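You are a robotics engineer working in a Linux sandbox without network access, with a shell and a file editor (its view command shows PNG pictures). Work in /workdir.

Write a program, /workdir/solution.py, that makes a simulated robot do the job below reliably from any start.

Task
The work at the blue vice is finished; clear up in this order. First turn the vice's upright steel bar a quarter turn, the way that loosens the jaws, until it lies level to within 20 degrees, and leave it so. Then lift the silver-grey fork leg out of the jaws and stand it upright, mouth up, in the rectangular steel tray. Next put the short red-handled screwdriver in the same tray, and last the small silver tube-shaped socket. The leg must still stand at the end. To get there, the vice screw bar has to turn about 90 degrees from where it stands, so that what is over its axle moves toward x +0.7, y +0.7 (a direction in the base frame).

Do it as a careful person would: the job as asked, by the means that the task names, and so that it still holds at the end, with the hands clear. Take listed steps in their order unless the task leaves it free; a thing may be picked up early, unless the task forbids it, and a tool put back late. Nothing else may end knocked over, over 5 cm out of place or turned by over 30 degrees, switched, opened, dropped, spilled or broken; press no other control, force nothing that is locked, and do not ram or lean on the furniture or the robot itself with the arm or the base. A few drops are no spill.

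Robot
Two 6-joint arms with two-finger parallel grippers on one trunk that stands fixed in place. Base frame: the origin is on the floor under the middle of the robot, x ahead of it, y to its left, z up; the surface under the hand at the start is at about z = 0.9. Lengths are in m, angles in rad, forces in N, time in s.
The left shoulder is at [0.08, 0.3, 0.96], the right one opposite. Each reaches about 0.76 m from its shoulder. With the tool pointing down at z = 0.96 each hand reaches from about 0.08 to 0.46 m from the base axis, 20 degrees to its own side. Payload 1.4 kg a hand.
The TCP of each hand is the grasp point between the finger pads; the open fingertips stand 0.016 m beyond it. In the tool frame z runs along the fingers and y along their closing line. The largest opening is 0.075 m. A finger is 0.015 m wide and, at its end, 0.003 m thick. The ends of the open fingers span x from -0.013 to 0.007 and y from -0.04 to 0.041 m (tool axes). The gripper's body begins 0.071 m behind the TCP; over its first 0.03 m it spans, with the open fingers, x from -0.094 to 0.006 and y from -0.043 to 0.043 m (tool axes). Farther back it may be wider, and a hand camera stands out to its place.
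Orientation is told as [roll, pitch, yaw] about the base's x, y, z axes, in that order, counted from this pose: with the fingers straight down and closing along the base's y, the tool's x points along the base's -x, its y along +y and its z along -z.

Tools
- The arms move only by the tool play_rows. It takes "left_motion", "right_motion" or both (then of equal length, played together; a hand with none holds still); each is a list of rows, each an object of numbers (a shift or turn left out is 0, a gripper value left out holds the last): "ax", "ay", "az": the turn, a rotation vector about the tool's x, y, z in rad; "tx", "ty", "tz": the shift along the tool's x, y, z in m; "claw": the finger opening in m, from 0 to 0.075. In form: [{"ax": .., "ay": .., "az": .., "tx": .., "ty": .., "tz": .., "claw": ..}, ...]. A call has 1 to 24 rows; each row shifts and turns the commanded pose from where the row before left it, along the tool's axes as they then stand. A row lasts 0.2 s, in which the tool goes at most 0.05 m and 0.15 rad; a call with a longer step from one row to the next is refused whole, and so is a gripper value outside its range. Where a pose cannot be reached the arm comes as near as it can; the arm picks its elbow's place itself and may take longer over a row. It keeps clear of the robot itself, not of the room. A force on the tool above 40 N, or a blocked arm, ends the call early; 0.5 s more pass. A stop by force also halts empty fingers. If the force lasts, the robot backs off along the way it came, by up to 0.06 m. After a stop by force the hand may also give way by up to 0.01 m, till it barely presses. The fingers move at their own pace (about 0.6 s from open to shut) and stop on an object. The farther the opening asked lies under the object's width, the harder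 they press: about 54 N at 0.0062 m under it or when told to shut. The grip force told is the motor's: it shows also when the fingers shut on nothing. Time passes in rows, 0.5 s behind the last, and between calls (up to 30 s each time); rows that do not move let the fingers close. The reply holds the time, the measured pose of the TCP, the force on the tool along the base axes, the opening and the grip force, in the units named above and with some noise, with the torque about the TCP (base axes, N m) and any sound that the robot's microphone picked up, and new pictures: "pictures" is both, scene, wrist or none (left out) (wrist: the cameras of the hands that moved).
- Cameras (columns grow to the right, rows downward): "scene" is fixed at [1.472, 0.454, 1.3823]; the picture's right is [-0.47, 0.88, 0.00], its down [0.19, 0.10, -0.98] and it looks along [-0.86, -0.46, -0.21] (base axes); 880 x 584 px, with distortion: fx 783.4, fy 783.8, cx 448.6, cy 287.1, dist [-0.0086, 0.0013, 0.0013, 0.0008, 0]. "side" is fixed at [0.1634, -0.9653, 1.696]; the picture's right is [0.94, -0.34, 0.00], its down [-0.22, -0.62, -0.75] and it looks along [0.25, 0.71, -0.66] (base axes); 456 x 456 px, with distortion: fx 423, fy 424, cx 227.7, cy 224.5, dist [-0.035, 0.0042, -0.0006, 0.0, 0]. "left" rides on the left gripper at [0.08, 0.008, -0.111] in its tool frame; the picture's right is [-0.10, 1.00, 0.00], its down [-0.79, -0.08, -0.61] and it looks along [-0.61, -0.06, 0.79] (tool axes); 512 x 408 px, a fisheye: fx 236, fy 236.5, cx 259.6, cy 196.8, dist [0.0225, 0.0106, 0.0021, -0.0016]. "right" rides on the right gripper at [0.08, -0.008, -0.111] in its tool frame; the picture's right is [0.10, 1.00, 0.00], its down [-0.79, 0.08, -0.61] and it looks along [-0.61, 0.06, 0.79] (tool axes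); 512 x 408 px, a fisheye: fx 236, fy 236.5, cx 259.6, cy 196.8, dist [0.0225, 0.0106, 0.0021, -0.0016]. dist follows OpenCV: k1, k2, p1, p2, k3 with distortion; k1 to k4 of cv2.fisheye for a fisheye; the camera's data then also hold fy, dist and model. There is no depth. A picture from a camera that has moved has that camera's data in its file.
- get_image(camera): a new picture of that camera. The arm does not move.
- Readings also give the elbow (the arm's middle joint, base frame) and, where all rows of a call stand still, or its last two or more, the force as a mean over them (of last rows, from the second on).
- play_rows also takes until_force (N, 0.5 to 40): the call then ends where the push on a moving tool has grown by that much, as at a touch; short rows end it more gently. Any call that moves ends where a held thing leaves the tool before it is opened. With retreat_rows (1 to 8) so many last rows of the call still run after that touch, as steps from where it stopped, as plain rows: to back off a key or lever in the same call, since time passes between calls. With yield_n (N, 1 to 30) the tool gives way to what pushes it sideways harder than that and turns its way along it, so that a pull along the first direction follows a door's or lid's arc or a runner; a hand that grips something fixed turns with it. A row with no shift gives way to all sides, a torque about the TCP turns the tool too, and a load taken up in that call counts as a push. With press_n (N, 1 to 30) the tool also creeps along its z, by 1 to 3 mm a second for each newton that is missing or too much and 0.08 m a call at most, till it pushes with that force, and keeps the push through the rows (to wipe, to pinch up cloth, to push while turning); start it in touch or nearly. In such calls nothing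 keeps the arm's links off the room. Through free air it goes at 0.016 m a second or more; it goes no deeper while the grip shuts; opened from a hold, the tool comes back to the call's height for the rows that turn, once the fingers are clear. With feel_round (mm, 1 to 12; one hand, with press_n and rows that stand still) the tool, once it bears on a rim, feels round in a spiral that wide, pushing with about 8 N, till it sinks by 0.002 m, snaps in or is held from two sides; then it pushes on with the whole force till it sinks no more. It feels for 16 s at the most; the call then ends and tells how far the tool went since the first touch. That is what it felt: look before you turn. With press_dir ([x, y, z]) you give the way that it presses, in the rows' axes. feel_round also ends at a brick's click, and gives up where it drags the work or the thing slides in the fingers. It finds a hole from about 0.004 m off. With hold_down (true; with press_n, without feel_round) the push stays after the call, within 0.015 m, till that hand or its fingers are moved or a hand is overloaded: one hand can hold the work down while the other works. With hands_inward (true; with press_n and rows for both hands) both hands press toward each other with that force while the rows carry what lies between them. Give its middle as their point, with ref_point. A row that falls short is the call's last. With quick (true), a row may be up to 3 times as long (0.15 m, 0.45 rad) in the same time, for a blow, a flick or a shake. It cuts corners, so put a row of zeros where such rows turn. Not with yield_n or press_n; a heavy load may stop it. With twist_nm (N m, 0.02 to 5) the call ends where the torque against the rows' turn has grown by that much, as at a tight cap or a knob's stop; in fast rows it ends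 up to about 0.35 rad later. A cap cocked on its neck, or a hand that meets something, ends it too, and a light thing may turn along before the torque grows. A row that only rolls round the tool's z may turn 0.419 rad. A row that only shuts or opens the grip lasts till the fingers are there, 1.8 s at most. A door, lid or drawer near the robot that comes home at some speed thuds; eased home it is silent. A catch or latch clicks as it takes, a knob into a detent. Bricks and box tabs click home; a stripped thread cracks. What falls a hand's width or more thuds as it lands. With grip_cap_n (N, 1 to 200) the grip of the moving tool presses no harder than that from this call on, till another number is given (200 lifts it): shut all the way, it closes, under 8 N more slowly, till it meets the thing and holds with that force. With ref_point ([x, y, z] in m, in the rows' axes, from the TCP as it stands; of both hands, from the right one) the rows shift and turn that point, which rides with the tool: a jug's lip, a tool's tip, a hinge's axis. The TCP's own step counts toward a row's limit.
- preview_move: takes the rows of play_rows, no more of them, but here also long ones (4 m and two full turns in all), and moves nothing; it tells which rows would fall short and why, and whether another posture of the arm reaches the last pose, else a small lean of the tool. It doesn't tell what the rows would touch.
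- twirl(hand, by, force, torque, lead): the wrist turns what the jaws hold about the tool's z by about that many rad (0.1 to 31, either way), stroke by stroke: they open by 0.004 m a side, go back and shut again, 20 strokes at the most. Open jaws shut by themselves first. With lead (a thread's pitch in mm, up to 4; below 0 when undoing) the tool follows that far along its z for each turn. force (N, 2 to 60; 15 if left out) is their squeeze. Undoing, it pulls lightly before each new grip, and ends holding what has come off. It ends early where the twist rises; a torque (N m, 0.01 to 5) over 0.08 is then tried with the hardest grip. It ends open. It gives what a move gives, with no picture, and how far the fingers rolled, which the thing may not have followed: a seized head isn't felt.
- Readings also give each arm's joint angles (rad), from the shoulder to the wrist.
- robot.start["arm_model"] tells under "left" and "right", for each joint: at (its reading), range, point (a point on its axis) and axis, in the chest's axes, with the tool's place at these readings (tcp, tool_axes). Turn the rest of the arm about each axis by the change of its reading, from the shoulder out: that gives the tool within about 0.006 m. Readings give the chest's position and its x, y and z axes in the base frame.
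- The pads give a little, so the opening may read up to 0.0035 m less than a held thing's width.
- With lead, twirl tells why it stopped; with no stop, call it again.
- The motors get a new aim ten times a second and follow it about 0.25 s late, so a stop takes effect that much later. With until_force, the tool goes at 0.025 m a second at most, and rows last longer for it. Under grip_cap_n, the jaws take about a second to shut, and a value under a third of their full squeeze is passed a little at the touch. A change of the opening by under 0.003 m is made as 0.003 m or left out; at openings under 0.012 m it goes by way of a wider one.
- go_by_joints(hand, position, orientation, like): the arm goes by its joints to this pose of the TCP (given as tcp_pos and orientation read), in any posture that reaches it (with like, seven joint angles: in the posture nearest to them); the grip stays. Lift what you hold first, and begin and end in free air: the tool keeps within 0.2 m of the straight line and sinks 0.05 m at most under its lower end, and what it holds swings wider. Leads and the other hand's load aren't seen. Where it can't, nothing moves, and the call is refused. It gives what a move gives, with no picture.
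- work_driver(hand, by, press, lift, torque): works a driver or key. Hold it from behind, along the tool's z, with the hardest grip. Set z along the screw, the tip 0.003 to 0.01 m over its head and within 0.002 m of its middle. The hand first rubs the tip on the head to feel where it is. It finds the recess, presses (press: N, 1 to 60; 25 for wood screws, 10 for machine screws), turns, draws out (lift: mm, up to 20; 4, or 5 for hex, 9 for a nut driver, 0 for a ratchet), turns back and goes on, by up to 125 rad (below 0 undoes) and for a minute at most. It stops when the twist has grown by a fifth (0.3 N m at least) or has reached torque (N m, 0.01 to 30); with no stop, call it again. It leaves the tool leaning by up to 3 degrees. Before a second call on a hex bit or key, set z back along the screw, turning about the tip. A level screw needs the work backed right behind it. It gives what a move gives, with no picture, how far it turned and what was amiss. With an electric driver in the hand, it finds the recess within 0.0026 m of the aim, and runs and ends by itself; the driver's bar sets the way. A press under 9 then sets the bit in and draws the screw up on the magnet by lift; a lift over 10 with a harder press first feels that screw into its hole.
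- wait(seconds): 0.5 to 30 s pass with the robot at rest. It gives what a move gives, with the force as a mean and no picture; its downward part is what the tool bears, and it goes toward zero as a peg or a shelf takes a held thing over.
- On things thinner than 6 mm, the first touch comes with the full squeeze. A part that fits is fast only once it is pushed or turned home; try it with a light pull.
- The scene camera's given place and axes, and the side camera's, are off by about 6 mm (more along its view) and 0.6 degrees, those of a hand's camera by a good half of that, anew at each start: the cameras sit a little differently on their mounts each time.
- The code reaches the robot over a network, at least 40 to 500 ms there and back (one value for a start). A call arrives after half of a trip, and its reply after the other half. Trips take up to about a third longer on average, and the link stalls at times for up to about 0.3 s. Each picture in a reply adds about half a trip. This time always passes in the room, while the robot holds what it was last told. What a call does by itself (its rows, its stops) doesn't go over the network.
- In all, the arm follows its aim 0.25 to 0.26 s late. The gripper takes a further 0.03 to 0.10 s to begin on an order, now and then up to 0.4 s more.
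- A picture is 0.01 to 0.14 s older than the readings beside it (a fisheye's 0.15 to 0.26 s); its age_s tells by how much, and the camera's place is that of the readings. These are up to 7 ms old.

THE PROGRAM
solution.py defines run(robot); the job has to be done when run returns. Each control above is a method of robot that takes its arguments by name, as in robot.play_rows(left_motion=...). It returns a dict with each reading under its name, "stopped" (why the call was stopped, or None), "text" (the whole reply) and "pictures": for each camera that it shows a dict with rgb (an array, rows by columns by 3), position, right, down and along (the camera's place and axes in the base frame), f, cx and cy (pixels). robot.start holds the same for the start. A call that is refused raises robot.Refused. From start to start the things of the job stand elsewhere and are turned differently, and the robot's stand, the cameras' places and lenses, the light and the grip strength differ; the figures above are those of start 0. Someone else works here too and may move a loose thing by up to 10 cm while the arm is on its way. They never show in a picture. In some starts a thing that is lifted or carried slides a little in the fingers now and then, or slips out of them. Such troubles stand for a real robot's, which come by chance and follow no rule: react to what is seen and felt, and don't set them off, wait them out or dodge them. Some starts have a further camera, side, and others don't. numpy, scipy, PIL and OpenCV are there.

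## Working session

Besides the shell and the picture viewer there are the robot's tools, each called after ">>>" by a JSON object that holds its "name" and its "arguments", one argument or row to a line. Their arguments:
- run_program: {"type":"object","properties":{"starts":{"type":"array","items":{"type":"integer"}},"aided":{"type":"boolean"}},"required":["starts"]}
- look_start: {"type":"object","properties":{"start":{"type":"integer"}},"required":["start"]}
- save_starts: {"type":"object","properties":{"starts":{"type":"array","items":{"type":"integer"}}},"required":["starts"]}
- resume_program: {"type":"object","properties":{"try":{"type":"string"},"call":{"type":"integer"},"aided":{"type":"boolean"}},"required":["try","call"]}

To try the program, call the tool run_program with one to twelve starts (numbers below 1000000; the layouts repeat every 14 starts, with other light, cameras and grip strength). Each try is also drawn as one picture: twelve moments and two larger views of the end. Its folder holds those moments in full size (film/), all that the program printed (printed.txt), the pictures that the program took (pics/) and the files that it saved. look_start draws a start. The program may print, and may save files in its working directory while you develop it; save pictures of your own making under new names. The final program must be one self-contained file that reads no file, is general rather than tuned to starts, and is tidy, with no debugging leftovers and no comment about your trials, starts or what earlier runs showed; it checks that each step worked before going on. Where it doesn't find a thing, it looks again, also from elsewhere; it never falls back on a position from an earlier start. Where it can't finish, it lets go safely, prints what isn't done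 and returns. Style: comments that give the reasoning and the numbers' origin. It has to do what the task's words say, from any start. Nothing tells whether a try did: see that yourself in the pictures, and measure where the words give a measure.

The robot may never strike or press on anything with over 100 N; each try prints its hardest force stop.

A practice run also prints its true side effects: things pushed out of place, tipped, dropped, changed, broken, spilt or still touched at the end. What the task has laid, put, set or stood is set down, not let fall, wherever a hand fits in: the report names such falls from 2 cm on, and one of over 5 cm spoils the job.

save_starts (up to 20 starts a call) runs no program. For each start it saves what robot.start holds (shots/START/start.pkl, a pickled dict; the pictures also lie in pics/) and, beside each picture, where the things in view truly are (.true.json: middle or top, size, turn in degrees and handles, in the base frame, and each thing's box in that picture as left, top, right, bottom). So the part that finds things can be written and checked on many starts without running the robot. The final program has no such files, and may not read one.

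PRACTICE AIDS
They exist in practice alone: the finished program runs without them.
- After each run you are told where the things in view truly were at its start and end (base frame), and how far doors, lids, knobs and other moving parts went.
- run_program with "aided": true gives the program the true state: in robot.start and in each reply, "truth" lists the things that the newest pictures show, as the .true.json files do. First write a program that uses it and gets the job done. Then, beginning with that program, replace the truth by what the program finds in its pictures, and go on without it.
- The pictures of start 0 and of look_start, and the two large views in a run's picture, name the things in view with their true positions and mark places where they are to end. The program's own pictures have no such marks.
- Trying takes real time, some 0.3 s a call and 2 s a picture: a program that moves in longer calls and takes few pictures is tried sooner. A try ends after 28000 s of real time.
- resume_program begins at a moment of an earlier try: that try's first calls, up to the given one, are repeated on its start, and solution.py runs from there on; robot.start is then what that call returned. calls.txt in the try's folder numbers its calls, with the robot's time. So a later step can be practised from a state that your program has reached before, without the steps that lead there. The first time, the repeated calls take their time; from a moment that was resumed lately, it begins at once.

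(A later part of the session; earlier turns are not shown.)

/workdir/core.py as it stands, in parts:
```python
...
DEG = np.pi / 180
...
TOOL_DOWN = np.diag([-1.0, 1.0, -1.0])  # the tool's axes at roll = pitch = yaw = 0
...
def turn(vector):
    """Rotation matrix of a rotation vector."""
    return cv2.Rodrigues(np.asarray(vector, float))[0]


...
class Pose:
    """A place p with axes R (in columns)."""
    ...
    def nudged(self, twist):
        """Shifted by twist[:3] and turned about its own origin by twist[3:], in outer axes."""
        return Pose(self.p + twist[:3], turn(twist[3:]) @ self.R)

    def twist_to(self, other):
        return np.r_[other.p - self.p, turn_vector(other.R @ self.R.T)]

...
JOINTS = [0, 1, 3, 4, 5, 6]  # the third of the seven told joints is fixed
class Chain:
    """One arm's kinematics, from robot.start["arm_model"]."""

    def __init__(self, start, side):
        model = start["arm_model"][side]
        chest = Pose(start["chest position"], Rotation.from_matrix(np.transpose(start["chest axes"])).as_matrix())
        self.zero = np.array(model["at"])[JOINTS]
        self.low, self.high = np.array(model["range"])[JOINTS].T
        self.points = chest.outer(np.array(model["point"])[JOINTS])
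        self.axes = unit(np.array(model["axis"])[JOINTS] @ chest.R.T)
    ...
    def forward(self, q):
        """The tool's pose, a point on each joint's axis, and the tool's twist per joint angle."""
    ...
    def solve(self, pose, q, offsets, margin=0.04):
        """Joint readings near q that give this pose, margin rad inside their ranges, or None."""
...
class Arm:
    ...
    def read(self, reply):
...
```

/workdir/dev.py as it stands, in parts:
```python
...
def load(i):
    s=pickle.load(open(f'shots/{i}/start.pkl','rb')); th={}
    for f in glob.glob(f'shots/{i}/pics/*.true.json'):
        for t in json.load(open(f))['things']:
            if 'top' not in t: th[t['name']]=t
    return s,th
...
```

```bash
cd /workdir && sed -i 's/if not k.startswith((.left_., .right_., .chest.)) and/if not k.startswith(("left_", "right_", "chest")) and "allow a turn" not in k and/' dbg.py && sed 's/ *{"[a-z]* joints allow[^}]*}//' runs/005_start1/dbg.txt | cut -c1-215 | tail -n +14
```

```text
      discover tray ['scene', 'side', 'left', 'right'] True vice [478. 268. 900.] y0 t0.0; leg [ 478.  268. 1124.] y0 t0.0; tray [638.  37. 916.] y76 t0.0
      discover screwdriver ['scene', 'side', 'left', 'right'] True vice [479. 269. 900.] y0 t0.0; leg [ 479.  269. 1124.] y0 t0.0; tray [638.  38. 916.] y76 t0.1; scre [ 673. -194.  912.] y-13 t0.0
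      discover socket ['scene', 'side', 'left', 'right'] True vice [478. 270. 900.] y0 t0.0; leg [ 479.  270. 1124.] y0 t0.0; tray [638.  39. 916.] y76 t0.1; scre [ 673. -193.  912.] y-13 t0.0; sock [ 619. -382.  91
  9 t27.1 l follow<travel<loosen_vice<run n6 p [ 348.4  239.1 1056.9] lag [ 1.7 -0.7 -2.8] [-0.1  0.1  0.2] F [0.  1.6 2. ] w 75.1/0 el 2.13
 10 t27.9 l rest<take<look<g n1 p [ 348.3  239.  1056.9] lag [ 1.8 -0.6 -2.8] [-0.1 -0.   0.2] F [0.4 1.  1.1] w 75.1/0 el 2.13 {'pictures': 'wrist'}
      look left vice 0.70/138 d3.2 | bar 0.89/71 d0.4 | leg* 0.53/36 d0.4 | tray 0.87/79 d2.1 | scre 0.95/40 d1.4 | sock* 0.57/30 d1.2
      EST vice [479. 270. 900.] y0 t0.0; leg [ 479.  271. 1124.] y0 t0.1; tray [638.  39. 916.] y76 t0.1; scre [ 673. -193.  912.] y-13 t0.0; sock [ 619. -382.  916.] y-0 t0.0
 11 t29.6 l grip<loosen_vice<run<run n1 p [ 348.9  238.6 1056.2] lag [ 1.2 -0.2 -2.1] [-0.1  0.2  0.2] F [0.2 1.2 1.7] w 0.0/41 el 2.14
 12 t31.6 l follow<move<loosen_vice<run n7 p [ 385.6  236.3 1025.7] lag [ 0.7  0.6 -4.5] [ 0.   0.2 -0.1] F [-1.3 -1.   1.3] w 0.0/40 el 2.19
 13 t32.8 l settle<loosen_vice<run<run n3 p [ 385.9  237.  1020.6] lag [ 1.2  0.2 -4. ] [-0.   0.4 -0.2] F [-0.6 -1.2  1.7] w 0.0/41 el 2.21
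 14 t38.2 l follow<move<loosen_vice<run n24 p [ 389.8  312.5 1004. ] lag [ 0.2  8.9 -6.9] [1.6 0.5 1.4] F [-0.5 -2.1  2.7] w 0.0/40 el 2.28
 15 t40.9 l follow<move<loosen_vice<run n11 p [399.7 333.7 974.5] lag [ -4.    4.3 -11.2] [0.4 1.7 0.8] F [-0.7 -0.9  2.5] w 0.0/41 el 2.38
 16 t41.7 l rest<loosen_vice<run<run n1 p [399.7 333.7 974.4] lag [ -4.    4.3 -11.1] [0.4 1.7 0.8] F [-0.6 -1.8  3. ] w 0.0/41 el 2.38
 17 t44.5 l follow<move<loosen_vice<run n11 p [ 338.7  341.7 1039.3] lag [-1.7 -0.2  4.5] [-0.  -0.6 -0.1] F [ 0.5 -1.6 -2. ] w 0.0/40 el 2.24
 18 t46.2 l follow<travel<watch<loosen_vice n6 p [ 253.8  283.5 1101.9] lag [-1.  -0.2  2.3] [ 0.  -0.4  0.2] F [ 0.2  3.1 -1.8] w 74.5/0 el 1.80
      TRUTH bar (76.30000000000018,); leg (480, 270, 1124, 0.0, 0)
 21 t47.2 l rest<take<look<g n1 p [ 253.8  283.4 1101.9] lag [-1.  -0.1  2.3] [ 0.1 -0.3  0.3] F [ 0.9  1.7 -2.4] w 74.5/0 el 1.80 {'pictures': 'wrist'}
 22 t48.0 r rest<take<look<g n1 p [ 248.9 -301.  1097.8] lag [1.1 1.  2.1] [ 0.1 -0.7 -0. ] F [ 0.7  1.  -0.2] w 75.1/0 el 1.80 {'pictures': 'wrist'}
      look scene vice 0.79/150 d0.6 | bar* 0.24/78 d0.1 | leg 0.94/97 d0.9 | tray 0.82/107 d0.5 | scre 0.86/106 d0.5 | sock 0.64/91 d0.2
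      look side vice 0.84/173 d0.6 | bar* 0.35/40 d0.3 | leg 0.83/75 d0.6 | tray 0.85/120 d0.4 | scre 0.84/56 d0.5 | sock 0.81/43 d0.3
      look left vice 0.68/134 d1.2 | bar* 0.08/71 d0.0 | leg 0.70/53 d1.2 | tray 0.94/66 d0.5 | scre 1.00/33 d0.5 | sock* 0.59/27 d0.8
      look right vice 0.75/123 d0.4 | bar* 0.00/20 d0.0 | leg 0.91/91 d1.0 | tray 0.93/83 d0.3 | scre 1.00/45 d0.2 | sock 0.70/50 d0.4
      EST vice [479. 270. 900.] y0 t0.1; leg [ 479.  271. 1124.] y0 t0.1; tray [638.  39. 916.] y75 t0.2; scre [ 673. -193.  912.] y-13 t0.0; sock [ 619. -382.  916.] y-0 t0.0
      discover bar ['scene', 'side', 'left', 'right'] True vice [479. 270. 900.] y0 t0.0; leg [ 479.  271. 1124.] y0 t0.1; tray [638.  39. 916.] y75 t0.2; scre [ 673. -193.  912.] y-13 t0.0; sock [ 619. -382.  916.]
 23 t55.2 l follow<travel<loosen_vice<run n6 p [ 353.9  327.  1040.9] lag [ 0.2  1.  -4.9] [-0.2  0.4 -0.3] F [ 0.  -0.8  1.7] w 74.5/0 el 2.20
 24 t56.0 l rest<take<look<g n1 p [ 353.9  327.  1040.8] lag [ 0.2  1.  -4.8] [-0.2  0.2 -0.3] F [-0.9 -0.9  1.2] w 74.5/0 el 2.20 {'pictures': 'wrist'}
      look left vice* 0.54/121 d3.8 | bar 0.58/78 d2.9 | leg 0.91/22 d1.5 | tray 0.77/64 d3.6 | scre 0.95/39 d1.4 | sock* 0.54/28 d1.5
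      EST vice [479. 270. 900.] y0 t0.1; leg [ 479.  271. 1124.] y0 t0.1; tray [638.  39. 916.] y75 t0.1; scre [ 673. -193.  912.] y-13 t0.0; sock [ 619. -382.  916.] y-0 t0.0
 25 t57.5 l grip<loosen_vice<run<run n1 p [ 354.6  327.  1038.7] lag [-0.5  1.  -2.7] [-0.1  0.  -0. ] F [ 0.6 -1.1  2. ] w 0.0/44 el 2.21
 26 t59.5 l follow<move<loosen_vice<run n7 p [ 393.4  324.5 1010.7] lag [ 1.3 -0.5 -4.2] [-0.   0.3  0.4] F [-1.6 -0.2  1.3] w 0.0/44 el 2.24
 27 t60.6 l settle<loosen_vice<run<run n3 p [ 394.9  324.3 1006.2] lag [ 0.6 -0.7 -4.1] [-0.1  0.4  0.2] F [0.5 0.8 1.4] w 0.0/44 el 2.25
 28 t63.8 l follow<move<loosen_vice<run n13 p [401.3 335.2 972.9] lag [-3.2  1.6 -7.9] [0.2 1.3 0.3] F [-0.1 -0.5  3. ] w 0.0/44 el 2.37
 29 t64.6 l rest<loosen_vice<run<run n1 p [401.3 335.2 972.9] lag [-3.2  1.6 -7.9] [0.2 1.3 0.3] F [ 0.  -1.3  3.3] w 0.0/44 el 2.37
 30 t67.4 l follow<move<loosen_vice<run n11 p [ 339.4  342.4 1041.8] lag [-1.2 -0.5  1. ] [-0.   0.1 -0.2] F [ 1.5 -0.8 -0.9] w 0.0/45 el 2.23
 31 t69.2 l follow<travel<watch<loosen_vice n6 p [ 253.8  283.2 1103.4] lag [-0.6 -0.4  1.4] [ 0.3 -0.2  0.2] F [ 0.8  2.5 -3.7] w 75.1/0 el 1.80
      TRUTH bar (77.69999999999982,)
 34 t70.1 l rest<take<look<g n1 p [ 253.8  283.2 1103.5] lag [-0.6 -0.4  1.3] [ 0.3 -0.2  0.2] F [-0.5  1.3 -2.3] w 75.1/0 el 1.80 {'pictures': 'wrist'}
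 35 t70.9 r rest<take<look<g n1 p [ 249.2 -301.2 1098.1] lag [0.8 1.2 1.8] [ 0.2 -0.6  0. ] F [ 0.9  0.5 -0.7] w 75.1/0 el 1.79 {'pictures': 'wrist'}
      look scene vice 0.78/151 d0.3 | bar 0.89/56 d0.1 | leg 0.91/97 d0.5 | tray 0.82/107 d0.4 | scre 0.86/106 d0.4 | sock 0.65/91 d0.1
      look side vice 0.83/173 d0.3 | bar 0.91/58 d0.2 | leg 0.83/76 d0.4 | tray 0.83/120 d0.4 | scre 0.86/56 d0.3 | sock 0.81/43 d0.2
      look left vice 0.70/139 d1.1 | bar 0.88/84 d0.8 | leg 0.72/57 d1.2 | tray 0.94/67 d0.5 | scre 0.97/33 d0.4 | sock* 0.59/27 d0.9
      look right vice 0.74/119 d0.3 | bar 0.82/22 d0.0 | leg 0.92/90 d0.8 | tray 0.92/85 d0.4 | scre 0.98/45 d0.1 | sock 0.70/50 d0.4
      EST vice [479. 270. 900.] y0 t0.1; leg [ 479.  271. 1124.] y0 t0.1; tray [638.  39. 915.] y75 t0.2; scre [ 673. -193.  912.] y-13 t0.0; sock [ 619. -382.  916.] y0 t0.0
      discover bar ['scene', 'side', 'left', 'right'] True vice [479. 270. 900.] y0 t0.1; leg [ 479.  271. 1124.] y0 t0.1; tray [638.  39. 915.] y75 t0.2; scre [ 673. -193.  912.] y-13 t0.0; sock [ 619. -382.  916.]
 36 t78.1 l follow<travel<loosen_vice<run n6 p [ 353.1  329.6 1039. ] lag [ 1.5 -0.6 -3.8] [-0.1 -0.  -0.2] F [ 0.2 -1.4  2.4] w 75.1/0 el 2.21
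 37 t78.9 l rest<take<look<g n1 p [ 353.1  329.6 1039. ] lag [ 1.5 -0.6 -3.8] [-0.  -0.1 -0.2] F [-0.3 -1.5  2.3] w 75.1/0 el 2.21 {'pictures': 'wrist'}
      look left vice 0.56/117 d4.0 | bar 0.89/75 d0.5 | leg 1.00/20 d1.5 | tray 0.91/58 d2.9 | scre 0.98/41 d0.8 | sock* 0.63/27 d1.1
      EST vice [478. 270. 900.] y0 t0.1; leg [ 478.  271. 1124.] y0 t0.1; tray [638.  39. 916.] y75 t0.2; scre [ 673. -193.  912.] y-13 t0.0; sock [ 619. -381.  916.] y0 t0.0
 38 t80.4 l grip<loosen_vice<run<run n1 p [ 352.8  330.3 1036.5] lag [ 1.8 -1.3 -1.3] [-0.  -0.2  0.1] F [ 1.5 -0.6  1.6] w 0.0/41 el 2.22
 39 t82.4 l follow<move<loosen_vice<run n7 p [ 390.   329.3 1006.5] lag [ 2.4 -1.2 -4. ] [-0.1  0.2  0.3] F [-0.1  1.   1.5] w 0.0/41 el 2.27
 40 t83.6 l settle<loosen_vice<run<run n3 p [ 394.4  327.1 1002.8] lag [ 0.6 -0.3 -3.8] [-0.1  0.   0.4] F [-0.1  0.7  1.5] w 0.0/41 el 2.27
 41 t84.7 l settle<loosen_vice<run<run n3 p [ 393.5  328.  1001.2] lag [-0.4 -0.4 -2.5] [-0.1 -0.2  0.3] F [0.6 0.5 1.6] w 0.0/40 el 2.28
 42 t87.9 l follow<move<loosen_vice<run n13 p [398.7 336.5 971.4] lag [-2.8  2.9 -8.7] [0.2 1.3 0.1] F [-0.4 -1.8  2.4] w 0.0/41 el 2.39
 43 t88.7 l rest<loosen_vice<run<run n1 p [398.7 336.5 971.4] lag [-2.8  2.9 -8.7] [0.2 1.4 0.1] F [ 0.2 -1.9  2.8] w 0.0/41 el 2.39
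 44 t91.4 l follow<move<loosen_vice<run n11 p [ 334.8  343.4 1037.2] lag [ 0.6 -0.2  3.6] [ 0.4 -0.6  0.1] F [ 0.2 -1.  -2.6] w 0.0/41 el 2.25
 45 t93.2 l follow<travel<watch<loosen_vice n6 p [ 254.2  284.4 1101.5] lag [-1.2 -0.7  1.9] [-0.1 -0.   0.2] F [ 1.7  3.7 -1.1] w 75.1/0 el 1.82
      TRUTH bar (80.19999999999982,)
 48 t94.2 l rest<take<look<g n1 p [ 254.2  284.2 1101.5] lag [-1.2 -0.5  1.9] [-0.  -0.   0.3] F [-0.2  1.2 -1.8] w 75.1/0 el 1.82 {'pictures': 'wrist'}
 49 t95.0 r rest<take<look<g n1 p [ 249.2 -301.1 1098.3] lag [0.8 1.1 1.6] [ 0.2 -0.5  0. ] F [-0.4  0.1  0.9] w 75.1/0 el 1.79 {'pictures': 'wrist'}
      look scene vice 0.80/153 d0.2 | bar 0.80/56 d0.1 | leg 0.92/97 d0.4 | tray 0.82/107 d0.4 | scre 0.86/106 d0.3 | sock 0.66/91 d0.1
      look side vice 0.85/172 d0.2 | bar 0.84/57 d0.0 | leg 0.81/75 d0.2 | tray 0.84/120 d0.3 | scre 0.84/56 d0.3 | sock 0.84/43 d0.2
      look left vice 0.69/138 d1.1 | bar 0.65/84 d1.0 | leg 0.66/56 d0.7 | tray 0.93/67 d0.4 | scre 1.00/33 d0.3 | sock* 0.56/27 d0.8
      look right vice 0.76/119 d0.2 | bar 0.91/22 d0.1 | leg 0.95/92 d0.7 | tray 0.93/85 d0.3 | scre 1.00/45 d0.1 | sock 0.74/50 d0.3
      EST vice [478. 270. 900.] y0 t0.1; leg [ 478.  271. 1124.] y0 t0.2; tray [638.  39. 916.] y76 t0.2; scre [ 673. -193.  912.] y-13 t0.0; sock [ 619. -381.  916.] y0 t0.0
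      discover bar ['scene', 'side', 'left', 'right'] True vice [478. 270. 900.] y0 t0.1; leg [ 478.  271. 1124.] y0 t0.2; tray [638.  39. 916.] y76 t0.2; scre [ 673. -193.  912.] y-13 t0.0; sock [ 619. -381.  916.]
 50 t102.6 r follow<travel<watch<stand_leg n7 p [ 226.4 -206.7 1095.9] lag [0.1 1.4 1.3] [ 0.3 -0.1  0.1] F [-1.  -1.2 -2.2] w 75.1/0 el 1.79
 51 t105.2 l follow<travel<stand_leg<run n10 p [ 389.7  274.7 1222.1] lag [-0.8 -0.5 -0.8] [-0.2 -0.6  0.3] F [ 0.6 -1.6  2.1] w 75.1/0 el 2.12
 54 t106.2 l rest<take<look<g n1 p [ 389.7  274.8 1222. ] lag [-0.8 -0.6 -0.7] [-0.2 -0.6  0.3] F [ 0.2 -1.   2.7] w 75.1/0 el 2.12 {'pictures': 'wrist'}
 55 t106.9 r rest<take<look<g n1 p [ 226.4 -206.6 1096.1] lag [0.1 1.3 1.1] [ 0.3 -0.1  0.1] F [-0.2 -1.5 -2.9] w 75.1/0 el 1.79 {'pictures': 'wrist'}
      look scene vice 0.81/153 d0.2 | bar 0.90/52 d0.1 | leg 0.93/97 d0.3 | tray 0.82/107 d0.3 | scre 0.86/106 d0.3 | sock 0.64/91 d0.1
      look side vice 0.81/171 d0.1 | bar 0.96/54 d0.1 | leg 0.83/75 d0.2 | tray 0.85/120 d0.3 | scre 0.84/56 d0.2 | sock 0.81/43 d0.1
      look left leg 0.89/108 d2.1
      look right vice 0.75/85 d3.5 | bar 0.72/46 d0.6 | tray 0.96/81 d1.3 | scre 1.00/41 d0.7 | sock 0.67/48 d0.7
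      EST vice [478. 269. 900.] y0 t0.1; leg [ 478.  271. 1124.] y0 t0.1; tray [638.  39. 915.] y76 t0.2; scre [ 673. -193.  912.] y-13 t0.0; sock [ 619. -381.  916.] y-0 t0.0
 56 t110.0 l follow<move<stand_leg<run n7 p [ 437.1  272.  1220.3] lag [0.9 0.1 3.3] [ 0.1 -0.6  0. ] F [-1.3 -0.5 -2.7] w 75.1/0 el 2.06
 57 t111.2 l settle<stand_leg<run<run n3 p [ 438.   272.2 1223.5] lag [ 0.9 -0.3  3.6] [ 0.1 -0.8  0.1] F [-1.6 -0.2 -2.4] w 75.1/0 el 2.05
 58 t111.9 l rest<take<look<g n1 p [ 438.   272.2 1223.5] lag [ 0.9 -0.3  3.6] [ 0.1 -0.8  0.1] F [-2.  -0.3 -3. ] w 75.1/0 el 2.05 {'pictures': 'wrist'}
      look left leg 0.88/130 d0.7
      EST vice [478. 269. 900.] y0 t0.1; leg [ 478.  271. 1124.] y0 t0.1; tray [638.  39. 915.] y76 t0.2; scre [ 673. -193.  912.] y-13 t0.0; sock [ 619. -381.  916.] y-0 t0.0
 59 t115.1 l follow<move<stand_leg<run n12 p [ 475.5  269.3 1219.7] lag [ 2.1 -0.5  4.3] [ 0.1 -0.7  0.1] F [-3.3  0.4 -2.3] w 75.1/0 el 1.98
 60 t116.2 l settle<stand_leg<run<run n3 p [ 478.2  268.9 1225. ] lag [ 1.4 -1.   2.6] [ 0.2 -0.7  0.2] F [-1.9  1.6 -1.8] w 75.1/0 el 1.96
 61 t117.0 l rest<take<look<g n1 p [ 478.2  268.9 1225.1] lag [ 1.4 -1.   2.5] [ 0.2 -0.7  0.2] F [-3.   0.9 -2.3] w 75.1/0 el 1.96 {'pictures': 'wrist'}
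      look left leg 0.80/136 d0.9
      EST vice [478. 269. 900.] y0 t0.1; leg [ 478.  271. 1124.] y0 t0.1; tray [638.  39. 915.] y76 t0.2; scre [ 673. -193.  912.] y-13 t0.0; sock [ 619. -381.  916.] y-0 t0.0
 62 t118.8 l grip<stand_leg<run<run n1 p [ 478.8  268.4 1225.2] lag [ 0.8 -0.5  2.4] [ 0.2 -0.7  0.2] F [-1.2  1.2 -0.3] w 40.0/58 el 1.96
 65 t119.8 l rest<take<look<g n1 p [ 478.9  268.4 1225.2] lag [ 0.7 -0.5  2.4] [ 0.2 -0.7  0.2] F [-2.1  0.6 -0.2] w 40.0/58 el 1.96 {'pictures': 'wrist'}
 66 t120.6 r rest<take<look<g n1 p [ 226.5 -206.2 1096.8] lag [-0.   0.9  0.4] [0.2 0.  0. ] F [-0.4 -0.9 -1.6] w 75.1/0 el 1.79 {'pictures': 'wrist'}
      look scene vice 0.80/153 d0.1 | bar 0.92/51 d0.0 | leg 0.87/93 d0.1 | tray 0.82/107 d0.3 | scre 0.87/106 d0.3 | sock 0.65/91 d0.1
      look side vice 0.82/173 d0.1 | bar 0.96/55 d0.1 | leg 0.83/60 d0.2 | tray 0.83/120 d0.2 | scre 0.85/55 d0.2 | sock 0.81/43 d0.1
      look left leg 0.72/100 d0.3
      look right vice 0.73/93 d0.4 | bar 0.64/44 d0.3 | tray 0.96/81 d0.3 | scre 1.00/41 d0.1 | sock 0.69/48 d0.2
      EST vice [478. 269. 900.] y0 t0.1; leg [ 478.  271. 1124.] y0 t0.1; tray [638.  39. 915.] y76 t0.2; scre [ 673. -193.  913.] y-13 t0.0; sock [ 619. -381.  916.] y-0 t0.0
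 67 t122.7 l stand_leg<run<run<<module> n2 p [ 480.1  267.8 1225.3] lag [-0.5  0.1 12.3] [ 0.1 -2.2  0.2] F [-4.5  2.3 -5. ] w 40.0/58 el 1.93
      TRUTH leg (481, 270, 1124, 0.0, 0)
 69 t123.7 l stand_leg<run<run<<module> n2 p [ 480.9  267.6 1225.3] lag [-1.3  0.3 22.3] [ 0.  -3.9  0.2] F [1.5 1.6 0.2] w 40.0/57 el 1.89
      TRUTH leg (482, 270, 1125, 0.0, 1)
 71 t124.8 l stand_leg<run<run<<module> n2 p [ 481.7  268.1 1225.4] lag [-2.1 -0.2 32.2] [-0.1 -5.9  0.1] F [-5.1  0.2 -7.6] w 39.7/57 el 1.84
      TRUTH leg (483, 270, 1125, 0.0, 1)
 75 t125.9 l rest<take<look<g n1 p [ 481.6  268.  1225.4] lag [-2.  -0.1 32.2] [-0.1 -5.9  0.3] F [-2.6  0.5 -4.1] w 39.7/58 el 1.84 {'pictures': 'wrist'}
 76 t126.7 r rest<take<look<g n1 p [ 226.5 -206.2 1097. ] lag [-0.   0.9  0.2] [0.2 0.  0. ] F [ 0.  -0.3 -0.7] w 75.1/0 el 1.79 {'pictures': 'wrist'}
      look scene vice 0.78/148 d0.1 | bar 0.88/52 d0.2 | leg* 0.47/89 d4.7 | tray 0.82/107 d0.3 | scre 0.87/106 d0.3 | sock 0.67/91 d0.1
      look side vice 0.78/172 d0.1 | bar 0.95/55 d0.1 | leg* 0.53/58 d0.9 | tray 0.83/120 d0.2 | scre 0.84/55 d0.2 | sock 0.84/43 d0.1
      look left leg* 0.49/99 d0.3
      look right vice 0.75/93 d0.3 | bar 0.61/44 d0.1 | tray 0.96/81 d0.4 | scre 1.00/41 d0.1 | sock 0.67/48 d0.1
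      EST vice [478. 269. 900.] y0 t0.1; leg [ 471.  271. 1125.] y0 t5.3; tray [638.  39. 915.] y76 t0.2; scre [ 673. -193.  913.] y-13 t0.0; sock [ 619. -381.  916.] y-0 t0.0
 77 t132.7 l follow<move<stand_leg<run n22 p [ 483.6  267.2 1271.4] lag [-7.7  0.5 66. ] [ -0.9 -12.3  -0.1] F [-2.9  1.8 -9.7] w 38.3/58 el 1.57
      TRUTH leg (487, 270, 1170, 5.0, 1)
 80 t133.7 l rest<take<look<g n1 p [ 483.6  267.2 1271.5] lag [-7.7  0.5 65.9] [ -0.9 -12.3  -0.3] F [-2.7  1.1 -9.2] w 38.3/58 el 1.57 {'pictures': 'wrist'}
 81 t134.5 r rest<take<look<g n1 p [ 226.6 -206.4 1097.1] lag [-0.1  1.1  0.1] [0.2 0.1 0. ] F [-0.6 -0.8 -1.4] w 75.1/0 el 1.79 {'pictures': 'wrist'}
      look scene vice 0.80/155 d0.1 | bar 0.84/51 d0.1 | leg* 0.37/102 d8.3 | tray 0.82/107 d0.3 | scre 0.87/106 d0.2 | sock 0.65/91 d0.1
      look side vice 0.68/179 d0.1 | bar 0.95/55 d0.1 | leg* 0.45/76 d5.5 | tray 0.82/120 d0.2 | scre 0.85/55 d0.2 | sock 0.81/43 d0.1
      look left leg* 0.49/97 d0.8
      look right vice 0.77/87 d0.3 | bar 0.67/42 d0.1 | tray 0.96/81 d0.3 | scre 1.00/41 d0.1 | sock 0.73/48 d0.1
      EST vice [478. 270. 900.] y0 t0.1; leg [ 472.  271. 1172.] y0 t6.6; tray [638.  39. 915.] y76 t0.3; scre [ 673. -193.  913.] y-13 t0.0; sock [ 619. -381.  916.] y-0 t0.0
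 82 t141.1 l follow<move<stand_leg<run n24 p [ 622.2   86.5 1211.1] lag [-7.5  1.7 77.4] [ -4.6 -11.8  -0.2] F [-5.1  3.3 -9.5] w 38.0/55 el 1.17
 83 t143.0 l follow<move<stand_leg<run n7 p [ 681.8   62.7 1178.7] lag [-6.6  1.6 71.9] [ -4.2 -10.8  -0.1] F [ -9.7   4.4 -11.1] w 38.0/55 el 0.84
      TRUTH leg (677, 69, 1076, -12.0, 7)
 86 t144.0 l rest<take<look<g n1 p [ 681.8   62.7 1178.8] lag [-6.6  1.6 71.8] [ -4.3 -10.7  -0.1] F [ -8.5   3.5 -10. ] w 38.0/55 el 0.84 {'pictures': 'wrist'}
 87 t144.8 r rest<take<look<g n1 p [ 226.7 -206.4 1097.3] lag [-0.2  1.1 -0.1] [0.2 0.1 0. ] F [ 0.6  1.  -0.4] w 75.1/0 el 1.79 {'pictures': 'wrist'}
      look scene vice 0.85/166 d0.1 | bar 0.90/51 d0.1 | leg 0.73/97 d8.5 | tray 0.81/101 d0.3 | scre 0.87/106 d0.2 | sock 0.66/90 d0.1
      look side vice 0.81/153 d0.1 | bar 0.93/54 d0.0 | leg 0.74/69 d4.7 | tray 0.85/110 d0.1 | scre 0.85/55 d0.2 | sock 0.84/43 d0.1
      look left vice* 0.02/46 d0.8 | leg 0.59/98 d0.2 | tray* 0.12/26 d1.0
      look right vice 0.72/96 d0.3 | bar 0.79/43 d0.2 | leg 0.70/91 d0.8 | tray 0.94/72 d0.3 | scre 1.00/41 d0.0 | sock 0.67/48 d0.1
      EST vice [478. 270. 900.] y0 t0.1; leg [ 675.   69. 1072.] y-16 t7.3; tray [638.  39. 915.] y76 t0.3; scre [ 673. -193.  913.] y-13 t0.0; sock [ 619. -381.  916.] y-0 t0.0
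 88 t149.5 l follow<move<stand_leg<run n12 p [ 682.5   62.8 1167.1] lag [-16.2   6.5  93.2] [ -5.7 -13.   -0.3] F [-3.8  1.5 -1.3] w 38.0/54 el 1.05  stopped in row 12 (left hand): the arm was blocked; the commanded
 89 t150.7 l settle<stand_leg<run<run n3 p [ 682.6   63.6 1168. ] lag [-11.7   3.9  84.6] [ -5.  -12.2  -0.1] F [ 3.8 -1.9 -0.8] w 38.0/55 el 1.05
 90 t151.9 l settle<stand_leg<run<run n3 p [ 682.7   64.  1168.9] lag [-17.5   5.9  97.4] [ -5.8 -13.6  -0.2] F [ 7.5 -3.9  0.1] w 38.0/55 el 1.05
 91 t153.0 l settle<stand_leg<run<run n3 p [ 682.3   64.5 1169.5] lag [-22.9   7.1 110.5] [ -6.6 -15.2  -0.4] F [ 4.  -2.  -3.4] w 38.0/54 el 1.05
      TRUTH leg (683, 62, 1067, -13.0, 3)
 94 t154.0 l rest<take<look<g n1 p [ 682.3   64.5 1169.4] lag [-22.9   7.1 110.6] [ -6.6 -15.2  -0.3] F [ 4.6 -1.9 -3.5] w 38.0/54 el 1.05 {'pictures': 'wrist'}
 95 t154.8 r rest<take<look<g n1 p [ 226.7 -206.3 1097.4] lag [-0.2  1.  -0.2] [0.2 0.1 0. ] F [-0.4 -0.3 -0.9] w 75.1/0 el 1.78 {'pictures': 'wrist'}
      look scene vice 0.85/165 d0.1 | bar 0.86/50 d0.1 | leg 0.82/99 d0.9 | tray 0.81/100 d0.3 | scre 0.87/106 d0.2 | sock 0.63/90 d0.1
      look side vice 0.80/127 d0.1 | bar 0.94/49 d0.1 | leg 0.73/73 d3.0 | tray 0.86/112 d0.1 | scre 0.85/55 d0.2 | sock 0.88/43 d0.1
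      look left vice* 0.02/56 d0.4 | leg* 0.48/98 d0.6 | tray* 0.05/21 d1.0
      look right vice 0.72/100 d0.2 | bar 0.65/43 d0.1 | leg 0.66/92 d1.5 | tray 0.96/74 d0.4 | scre 1.00/41 d0.1 | sock 0.67/48 d0.1
      EST vice [478. 270. 900.] y0 t0.1; leg [ 681.   64. 1063.] y-16 t2.6; tray [638.  39. 915.] y76 t0.3; scre [ 672. -193.  913.] y-13 t0.0; sock [ 619. -381.  916.] y-0 t0.0
 96 t158.4 l follow<move<stand_leg<run n9 p [ 672.9   68.7 1169.9] lag [-22.8   8.5 108.6] [ -7.1 -16.2  -0.1] F [ 8.4 -3.8 -1.9] w 38.0/54 el 1.16
      TRUTH leg (675, 66, 1066, -13.0, 1)
 99 t159.3 l rest<take<look<g n1 p [ 673.    68.7 1169.6] lag [-22.9   8.5 108.9] [ -7.1 -16.2  -0. ] F [ 8.4 -4.2 -0.8] w 38.0/55 el 1.17 {'pictures': 'wrist'}
100 t160.2 r rest<take<look<g n1 p [ 226.8 -206.3 1097.4] lag [-0.3  1.  -0.2] [0.2 0.1 0. ] F [-0.8  0.5 -1.2] w 75.1/0 el 1.78 {'pictures': 'wrist'}
      look scene vice 0.87/164 d0.1 | bar 0.82/50 d0.1 | leg 0.79/99 d0.8 | tray 0.81/101 d0.3 | scre 0.86/106 d0.2 | sock 0.66/90 d0.1
      look side vice 0.82/117 d0.1 | bar 0.92/49 d0.1 | leg 0.70/69 d0.9 | tray 0.85/112 d0.1 | scre 0.85/55 d0.2 | sock 0.86/43 d0.1
      look left vice* 0.02/52 d0.4 | leg 0.64/97 d0.3 | tray* 0.00/20 d0.0
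      look right vice 0.73/99 d0.2 | bar 0.65/43 d0.2 | leg 0.59/94 d0.7 | tray 0.95/73 d0.3 | scre 1.00/41 d0.1 | sock 0.67/48 d0.1
      EST vice [478. 270. 900.] y0 t0.1; leg [ 674.   66. 1064.] y-16 t1.1; tray [638.  39. 915.] y76 t0.3; scre [ 672. -193.  913.] y-13 t0.0; sock [ 619. -381.  916.] y0 t0.0
101 t163.2 l stand_leg<run<run<<module> n6 p [ 670.4   68.1 1164. ] lag [2.6 0.6 5.6] [-0.4 -0.6  0.3] F [ 4.5 -0.2  4.3] w 38.0/55 el 1.19
      TRUTH leg (674, 66, 1066, -13.0, 1)
104 t164.2 l rest<take<look<g n1 p [ 670.4   68.1 1164. ] lag [2.6 0.6 5.6] [-0.4 -0.5  0.3] F [ 2.6 -0.3  3.8] w 38.0/54 el 1.19 {'pictures': 'wrist'}
105 t165.0 r rest<take<look<g n1 p [ 226.8 -206.3 1097.5] lag [-0.3  1.  -0.3] [0.2 0.1 0. ] F [-0.1  0.1 -0.6] w 75.1/0 el 1.78 {'pictures': 'wrist'}
      look scene vice 0.86/164 d0.1 | bar 0.86/49 d0.0 | leg 0.58/98 d0.3 | tray 0.81/100 d0.3 | scre 0.87/106 d0.2 | sock 0.66/90 d0.1
      look side vice 0.81/110 d0.1 | bar 0.96/49 d0.1 | leg 0.73/70 d0.1 | tray 0.87/112 d0.1 | scre 0.82/55 d0.2 | sock 0.84/43 d0.1
      look left vice* 0.04/48 d1.6 | leg* 0.53/98 d0.5 | tray* 0.05/21 d0.1
      look right vice 0.70/97 d0.2 | bar 0.80/44 d0.2 | leg* 0.48/98 d0.7 | tray 0.96/74 d0.3 | scre 0.98/41 d0.1 | sock 0.67/48 d0.1
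      EST vice [478. 270. 900.] y0 t0.1; leg [ 671.   67. 1057.] y-16 t1.6; tray [638.  39. 915.] y76 t0.3; scre [ 673. -193.  913.] y-13 t0.0; sock [ 619. -381.  916.] y0 t0.0
106 t167.7 l stand_leg<run<run<<module> n3 p [ 669.9   69.7 1160.8] lag [ 3.1 -1.   8.8] [-1.  -1.2 -0.2] F [ 2.9 -0.8  4.4] w 43.8/0 el 1.19
107 t168.7 l grip<stand_leg<run<run n1 p [ 669.5   69.7 1159.7] lag [ 3.5 -1.   9.9] [-1.  -1.4  0.2] F [ 0.8 -1.2  3.6] w 74.8/0 el 1.19
      TRUTH leg (674, 77, 1067, -20.0, 3)
110 t169.6 l rest<take<look<g n1 p [ 669.5   69.7 1159.7] lag [ 3.5 -1.   9.9] [-1.  -1.5  0.2] F [ 0.5 -0.3  3.1] w 74.8/0 el 1.19 {'pictures': 'wrist'}
111 t170.4 r rest<take<look<g n1 p [ 226.8 -206.3 1097.5] lag [-0.3  1.  -0.3] [0.2 0.1 0. ] F [-0.5 -1.  -2.3] w 75.1/0 el 1.78 {'pictures': 'wrist'}
      look scene vice 0.86/165 d0.1 | bar 0.84/50 d0.0 | leg 0.68/98 d4.8 | tray 0.80/101 d0.3 | scre 0.86/106 d0.2 | sock 0.66/90 d0.1
      look side vice 0.79/111 d0.0 | bar 0.98/49 d0.1 | leg* 0.51/69 d2.7 | tray 0.87/112 d0.2 | scre 0.84/55 d0.2 | sock 0.84/43 d0.0
      look left vice* 0.02/50 d1.0 | leg* 0.38/131 d11.0 | tray* 0.00/22 d0.0
      look right vice 0.68/98 d0.2 | bar 0.73/44 d0.1 | leg* 0.52/87 d4.2 | tray 0.93/73 d0.3 | scre 0.98/41 d0.1 | sock 0.67/48 d0.1
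      EST vice [475. 270. 900.] y0 t0.1; leg [ 669.   70. 1066.] y-17 t0.1; tray [636.  40. 915.] y76 t0.3; scre [ 671. -192.  913.] y-13 t0.0; sock [ 618. -381.  916.] y0 t0.0
112 t174.2 l follow<move<stand_leg<run n10 p [ 585.4  104.4 1146.3] lag [ 0.4 -2.4 15.7] [-2.9 -4.6 -0.4] F [ 4.4 -1.6  3.6] w 74.8/0 el 1.65
113 t177.4 l follow<travel<watch<stand_leg n13 p [ 230.8  223.3 1127.7] lag [  6.5  -4.3 -22.7] [-3.9 -9.9 -0.2] F [ 0.6  0.1 -1.6] w 74.8/0 el 1.53
      TRUTH leg (559, 124, 947, 76.0, 81)
116 t178.4 l rest<take<look<g n1 p [ 230.8  223.2 1127.7] lag [  6.5  -4.2 -22.7] [-3.9 -9.9 -0.2] F [ 0.5 -0.2  0.3] w 74.8/0 el 1.53 {'pictures': 'wrist'}
117 t179.2 r rest<take<look<g n1 p [ 226.8 -206.2 1097.5] lag [-0.3  0.9 -0.3] [0.2 0.1 0. ] F [ 0.1  0.4 -0.7] w 75.1/0 el 1.78 {'pictures': 'wrist'}
      look scene vice 0.66/174 d0.2 | bar 0.58/50 d0.2 | leg* 0.20/102 d0.1 | tray 0.78/101 d0.2 | scre 0.86/106 d0.2 | sock 0.66/90 d0.1
      look side vice 0.81/214 d0.1 | bar 0.96/54 d0.0 | leg* 0.10/86 d0.2 | tray 0.81/112 d0.3 | scre 0.84/55 d0.2 | sock 0.79/43 d0.1
      look left vice 0.84/115 d4.6 | bar 0.58/85 d0.8 | leg* 0.22/94 d0.7 | tray 0.70/79 d1.5 | scre 1.00/20 d0.5
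      look right vice* 0.41/97 d0.2 | bar 0.77/47 d0.2 | leg* 0.15/109 d0.1 | tray 0.71/73 d0.2 | scre 0.98/41 d0.0 | sock 0.67/48 d0.1
      EST vice [475. 270. 900.] y0 t0.1; leg [ 669.   70. 1066.] y-17 t0.1; tray [636.  40. 915.] y76 t0.3; scre [ 671. -192.  913.] y-13 t0.0; sock [ 618. -381.  916.] y0 t0.1
END cpu 46 vice [475. 270. 900.] y0 t0.1; leg [ 669.   70. 1066.] y-17 t0.1; tray [636.  40. 915.] y76 t0.3; scre [ 671. -192.  913.] y-13 t0.0; sock [ 618. -381.  916.] y0 t0.1
```

View /workdir/runs/005_start1/film.png

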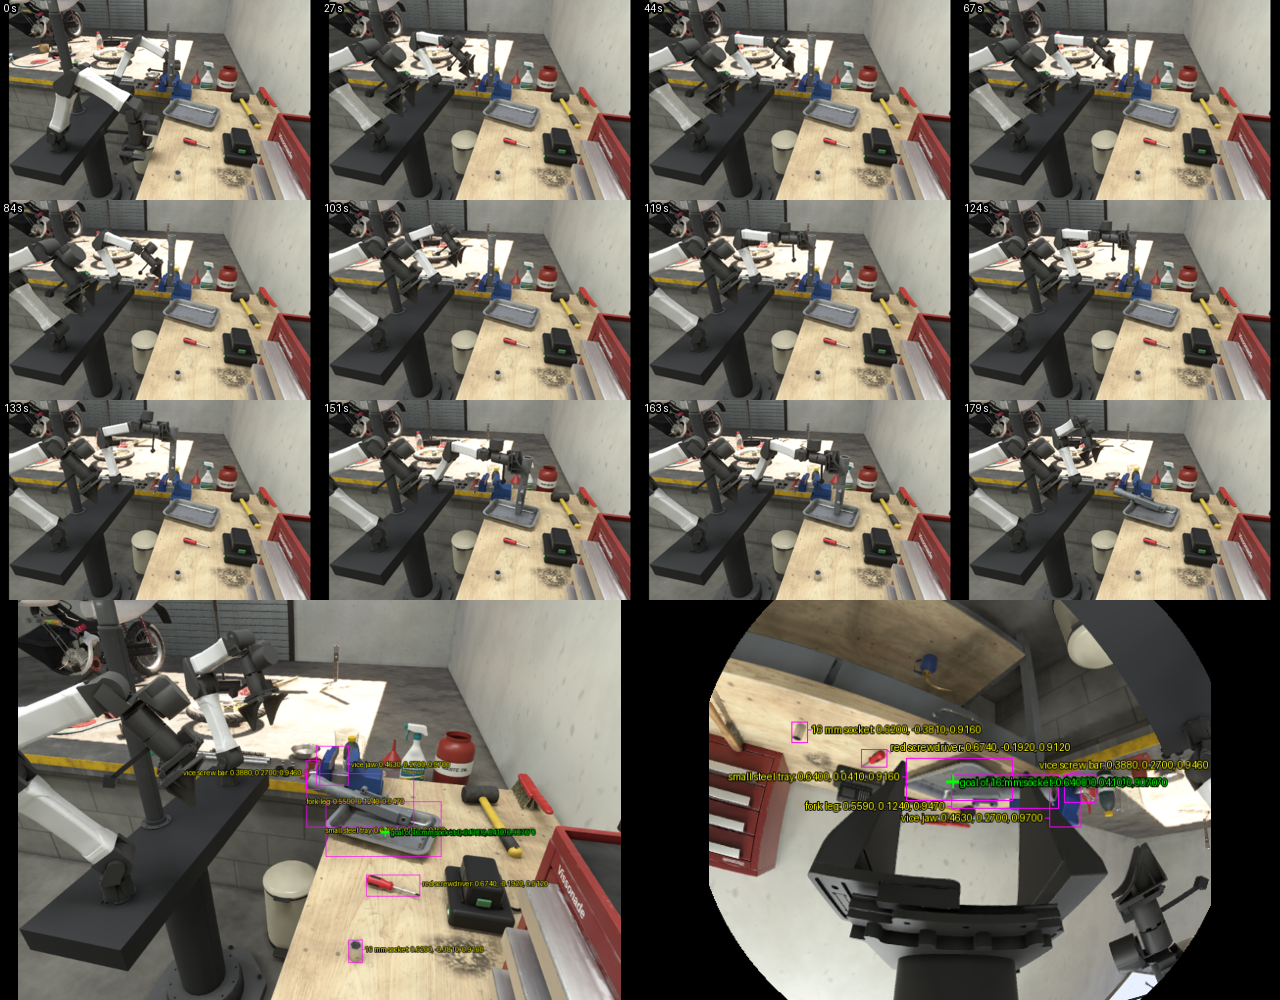

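```bash
cd /workdir && cat > t9.py <<'EOF'
import sys,pickle,numpy as np
from core import *
np.set_printoptions(precision=1,suppress=True,linewidth=200)
d=sys.argv[1];side=sys.argv[2];a,b=int(sys.argv[3]),int(sys.argv[4])
rec=pickle.load(open(d+'/rec.pkl','rb'));st=rec[0][2];ch=Chain(st,side)
rd=lambda r:Pose(r[side+'_tcp_pos'],Rotation.from_euler('xyz',r[side+'_orientation']).as_matrix()@TOOL_DOWN)
aim=rd(st)
for i,(n,kw,r) in enumerate(rec):
    if n!='play_rows' or side+'_motion' not in kw: continue
    for row in kw[side+'_motion']: aim=aim@Pose([row['tx'],row['ty'],row['tz']],turn([row['ax'],row['ay'],row['az']]))
    q=np.array(r[side+'_joint angles'])[JOINTS];qa=ch.solve(aim,q,np.zeros(6),0)
    if a<=i<=b:
        J=ch.forward(q)[2]
        print(i,'q',q/DEG,'lag',None if qa is None else (qa-q)/DEG,'arm(mm)',J[2]*1000,'F',np.array(r[side+'_force']),np.array(r[side+'_moment'])*10)
    if r['stopped']: print(r['text'][:1500]); 
EOF
python t9.py runs/005_start1 left 59 90
```

```text
59 q [  4.3 -20.5 113.3  -4.8  89.8  -2. ] lag [ 0.2  0.4 -0.5 -0.5  0.3 -0.2] arm(mm) [  -0.  -396.9 -489.4 -241.7   -0.    -1.5] F [-3.3  0.4 -2.3] [-0.5  0.8 -0.3]
60 q [  4.4 -19.9 112.4  -5.2  89.8  -2.1] lag [ 0.3  0.2 -0.1 -0.7  0.5 -0.2] arm(mm) [  -0.  -399.8 -489.5 -242.1   -0.    -1.6] F [-1.9  1.6 -1.8] [-0.3  0.4 -0.1]
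61 q [  4.4 -19.9 112.4  -5.2  89.8  -2.1] lag [ 0.3  0.2 -0.1 -0.7  0.5 -0.2] arm(mm) [  -0.  -399.8 -489.5 -242.1   -0.    -1.6] F [-3.   0.9 -2.3] [ 0.   0.7 -0.2]
62 q [  4.6 -19.8 112.3  -5.2  90.   -2.1] lag [ 0.2  0.1  0.  -0.7  0.3 -0.2] arm(mm) [  -0.  -400.  -489.5 -242.1   -0.1   -1.6] F [-1.2  1.2 -0.3] [ 0.  -1.3 -0.8]
65 q [  4.6 -19.8 112.3  -5.2  90.   -2.1] lag [ 0.2  0.1  0.  -0.7  0.3 -0.2] arm(mm) [  -0.  -400.  -489.5 -242.1   -0.1   -1.6] F [-2.1  0.6 -0.2] [-0.3 -1.1 -0.7]
67 q [  4.6 -19.  110.3  -2.5  89.9  -2.1] lag [ 0.2 -0.2 -0.6 -1.3  0.4 -0.2] arm(mm) [  -0.  -401.5 -487.5 -241.2   -0.    -1.6] F [-4.5  2.3 -5. ] [-0.7 -1.8  0.1]
69 q [  4.6 -18.2 108.    0.7  90.   -2. ] lag [ 0.2 -0.5 -1.  -2.3  0.3 -0.4] arm(mm) [  -0.  -402.2 -484.7 -239.9    0.    -1.5] F [1.5 1.6 0.2] [-0.6 -1.1 -0.2]
71 q [  4.5 -17.3 105.5   4.3  89.9  -2. ] lag [ 0.2 -0.8 -1.3 -3.8  0.4 -0.4] arm(mm) [  -0.  -402.7 -481.2 -238.2    0.1   -1.5] F [-5.1  0.2 -7.6] [-0.8 -2.2  0.3]
75 q [  4.5 -17.3 105.5   4.3  89.9  -2. ] lag [ 0.2 -0.8 -1.3 -3.8  0.4 -0.4] arm(mm) [  -0.  -402.7 -481.2 -238.2    0.1   -1.5] F [-2.6  0.5 -4.1] [-0.6 -2.1  0.1]
77 q [  5.  -12.6  89.7  16.6  90.7  -2.4] lag [-0.1 -1.5 -2.5 -8.4 -0.3 -0.1] arm(mm) [  -0.  -404.8 -462.4 -236.9    0.3   -1.9] F [-2.9  1.8 -9.7] [-0.1  0.2 -0.2]
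80 q [  5.  -12.6  89.7  16.6  90.7  -2.4] lag [-0.1 -1.5 -2.5 -8.4 -0.3 -0.1] arm(mm) [  -0.  -404.8 -462.4 -236.9    0.3   -1.9] F [-2.7  1.1 -9.2] [-0.2 -0.1 -0.5]
82 q [21.2 22.2 67.1  3.7 90.2 -4.4] lag [ 0.  -1.9 -3.  -7.7 -0.2 -0. ] arm(mm) [  -0.  -581.6 -481.9 -237.7    0.2   -3.4] F [-5.1  3.3 -9.5] [ 0.2 -0.1 -0.4]
83 q [21.2 39.1 48.3  5.9 90.  -4.2] lag [ 0.  -2.2 -1.8 -7.5 -0.   0.1] arm(mm) [  -0.  -645.9 -479.4 -237.4    0.2   -3.2] F [ -9.7   4.4 -11.1] [-1.1 -1.9  0. ]
86 q [21.2 39.1 48.3  5.9 90.  -4.2] lag [ 0.  -2.2 -1.8 -7.5 -0.   0.1] arm(mm) [  -0.  -645.9 -479.4 -237.4    0.2   -3.2] F [ -8.5   3.5 -10. ] [-0.5 -2.2  0.2]
88 q [21.  36.  60.2 -7.2 89.7 -2.6] lag [-0.2 -4.2 -0.9 -9.2 -0.3  0.7] arm(mm) [  -0.  -646.3 -491.1 -241.1   -0.    -2. ] F [-3.8  1.5 -1.3] [ 0.4  0.8 -0.8]
time: 149.5
left_tcp_pos: [0.6825, 0.0628, 1.1671]
left_orientation: [1.946, -1.522, -2.316]
left_force: [-3.8, 1.5, -1.3]
left_moment: [0.04, 0.08, -0.08]
left_grip_width: 0.038
left_finger_force: 54.5
left_joint angles: [0.367, 0.628, 0.0, 1.051, -0.126, 1.566, -0.045]
left_elbow: [0.2231, 0.2368, 1.1739]
right_tcp_pos: [0.2267, -0.2063, 1.0973]
right_orientation: [0.012, -0.586, 0.534]
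right_force: [-0.7, -0.4, -0.5]
right_moment: [0.01, 0.0, -0.03]
right_grip_width: 0.0751
right_finger_force: 0.2
right_joint angles: [0.49, -0.546, 0.0, 1.785, 1.316, 1.534, -0.037]
right_elbow: [-0.0429, -0.3551, 1.1861]
left joints allow a turn about the tool's z of: [1.92, -2.094]
chest position: [-0.0001, -0.0, 0.9601]
chest axes: [[1.0, 0.0, 0.0], [0.0, 1.0, 0.0], [0.0, 0.0, 1.0]]
stops so far: 1
stopped in row 12 (left hand): the arm was blocked; the commanded pose is now the measured one
89 q [20.9 35.9 60.1 -7.2 89.7 -2.5] lag [ -0.2  -5.4  -0.3 -10.1  -0.3   1. ] arm(mm) [  -0.  -646.1 -491.1 -241.2   -0.    -1.9] F [ 3.8 -1.9 -0.8] [-0.3 -1.7 -0.3]
90 q [20.8 35.9 60.1 -7.1 89.7 -2.3] lag [ -0.2  -6.7   0.3 -11.2  -0.4   1.1] arm(mm) [  -0.  -646.  -491.1 -241.1   -0.    -1.8] F [ 7.5 -3.9  0.1] [-0.7 -2.7  0.2]
```

```bash
cd /workdir && head -c 600 runs/005_start1/calls.txt; cat > exp3.py <<'EOF'

import pickle
np.set_printoptions(precision=1,suppress=True,linewidth=200)
def run(robot):
    side='left';log=open('dbg.txt','w')
    rec=pickle.load(open('/workdir/runs/005_start1/rec.pkl','rb')) if False else None
    ch=Chain(START,side)
    rd=lambda r:Pose(r[side+'_tcp_pos'],Rotation.from_euler('xyz',r[side+'_orientation']).as_matrix()@TOOL_DOWN)
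    S=dict(aim=None,r=robot.start)
    S['aim']=rd(robot.start).nudged(np.array([.0007,-.0005,.0024,.2*DEG,-.7*DEG,.2*DEG]))
    def play(aims,tag):
        rows=[]
        for a in aims:
            step=(S['aim'].twist_to(a).reshape(2,3)@S['aim'].R).ravel();rows.append(dict(zip(("tx","ty","tz","ax","ay","az"),map(float,step))));S['aim']=a
        r=S['r']=robot.play_rows(left_motion=rows)
        q=np.array(r[side+'_joint angles'])[JOINTS];qa=ch.solve(S['aim'],q,np.zeros(6),0);lag=rd(r).twist_to(S['aim'])
        print(tag,'t',r['time'],'p',rd(r).p*1000,'q',q/DEG,'jl',None if qa is None else (qa-q)/DEG,'lag',lag[:3]*1000,lag[3:]/DEG,'F',np.array(r[side+'_force']),r['stopped'] or '',file=log,flush=True)
        if r['stopped']: S['aim']=rd(r)
        return not r['stopped']
    q0=np.array(robot.start[side+'_joint angles'])[JOINTS]
    kp=np.array([80,80,80,10,10,10.])
    def loaded(q,W): return ch.forward(q+W*ch.forward(q)[2][2]/kp)[0]
    # push down with virtual load till blocked
    W=0
    while W>-14:
        ok=play([loaded(q0,W-.5),loaded(q0,W-1)],'down %g'%(W-1));W-=1
        if not ok: break
    play([S['aim'].nudged(S['aim'].twist_to(loaded(q0,0))*k/6) for k in range(1,7)],'neutral')
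    # pure pitch
    for k in range(12):
        ok=play([S['aim'].nudged(np.array([0,0,0,0,1*DEG,0])),S['aim'].nudged(np.array([0,0,0,0,2*DEG,0]))],'pitch %d'%k)
        if not ok: break
    play([S['aim'].nudged(S['aim'].twist_to(loaded(q0,0))*k/6) for k in range(1,7)],'neutral')
    for W in np.arange(1,7.1,.5): play([loaded(q0,W-.25),loaded(q0,W)],'up %g'%W)
EOF
python - <<'EOF'
import pickle
rec=pickle.load(open('/workdir/runs/005_start1/rec.pkl','rb'));st=rec[0][2]
S={k:st[k] for k in ('arm_model','chest position','chest axes')}
open('/workdir/solution.py','w').write(open('/workdir/core.py').read()+'\nSTART='+repr(S)+open('/workdir/exp3.py').read())
EOF
```

```text
1 2.4 s play_rows
2 4.6 s play_rows
3 7.0 s play_rows
4 9.2 s play_rows
5 9.2 s get_image
6 9.3 s get_image
7 10.1 s play_rows
8 10.9 s play_rows
9 27.1 s play_rows
10 27.9 s play_rows
11 29.6 s play_rows
12 31.6 s play_rows
13 32.8 s play_rows
14 38.2 s play_rows
15 40.9 s play_rows
16 41.7 s play_rows
17 44.5 s play_rows
18 46.2 s play_rows
19 46.3 s get_image
20 46.4 s get_image
21 47.2 s play_rows
22 48.0 s play_rows
23 55.2 s play_rows
24 56.0 s play_rows
25 57.5 s play_rows
26 59.5 s play_rows
27 60.6 s play_rows
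28 63.8 s play_rows
29 64.6 s play_rows
30 67.4 s play_rows
31 69.2 s play_
```

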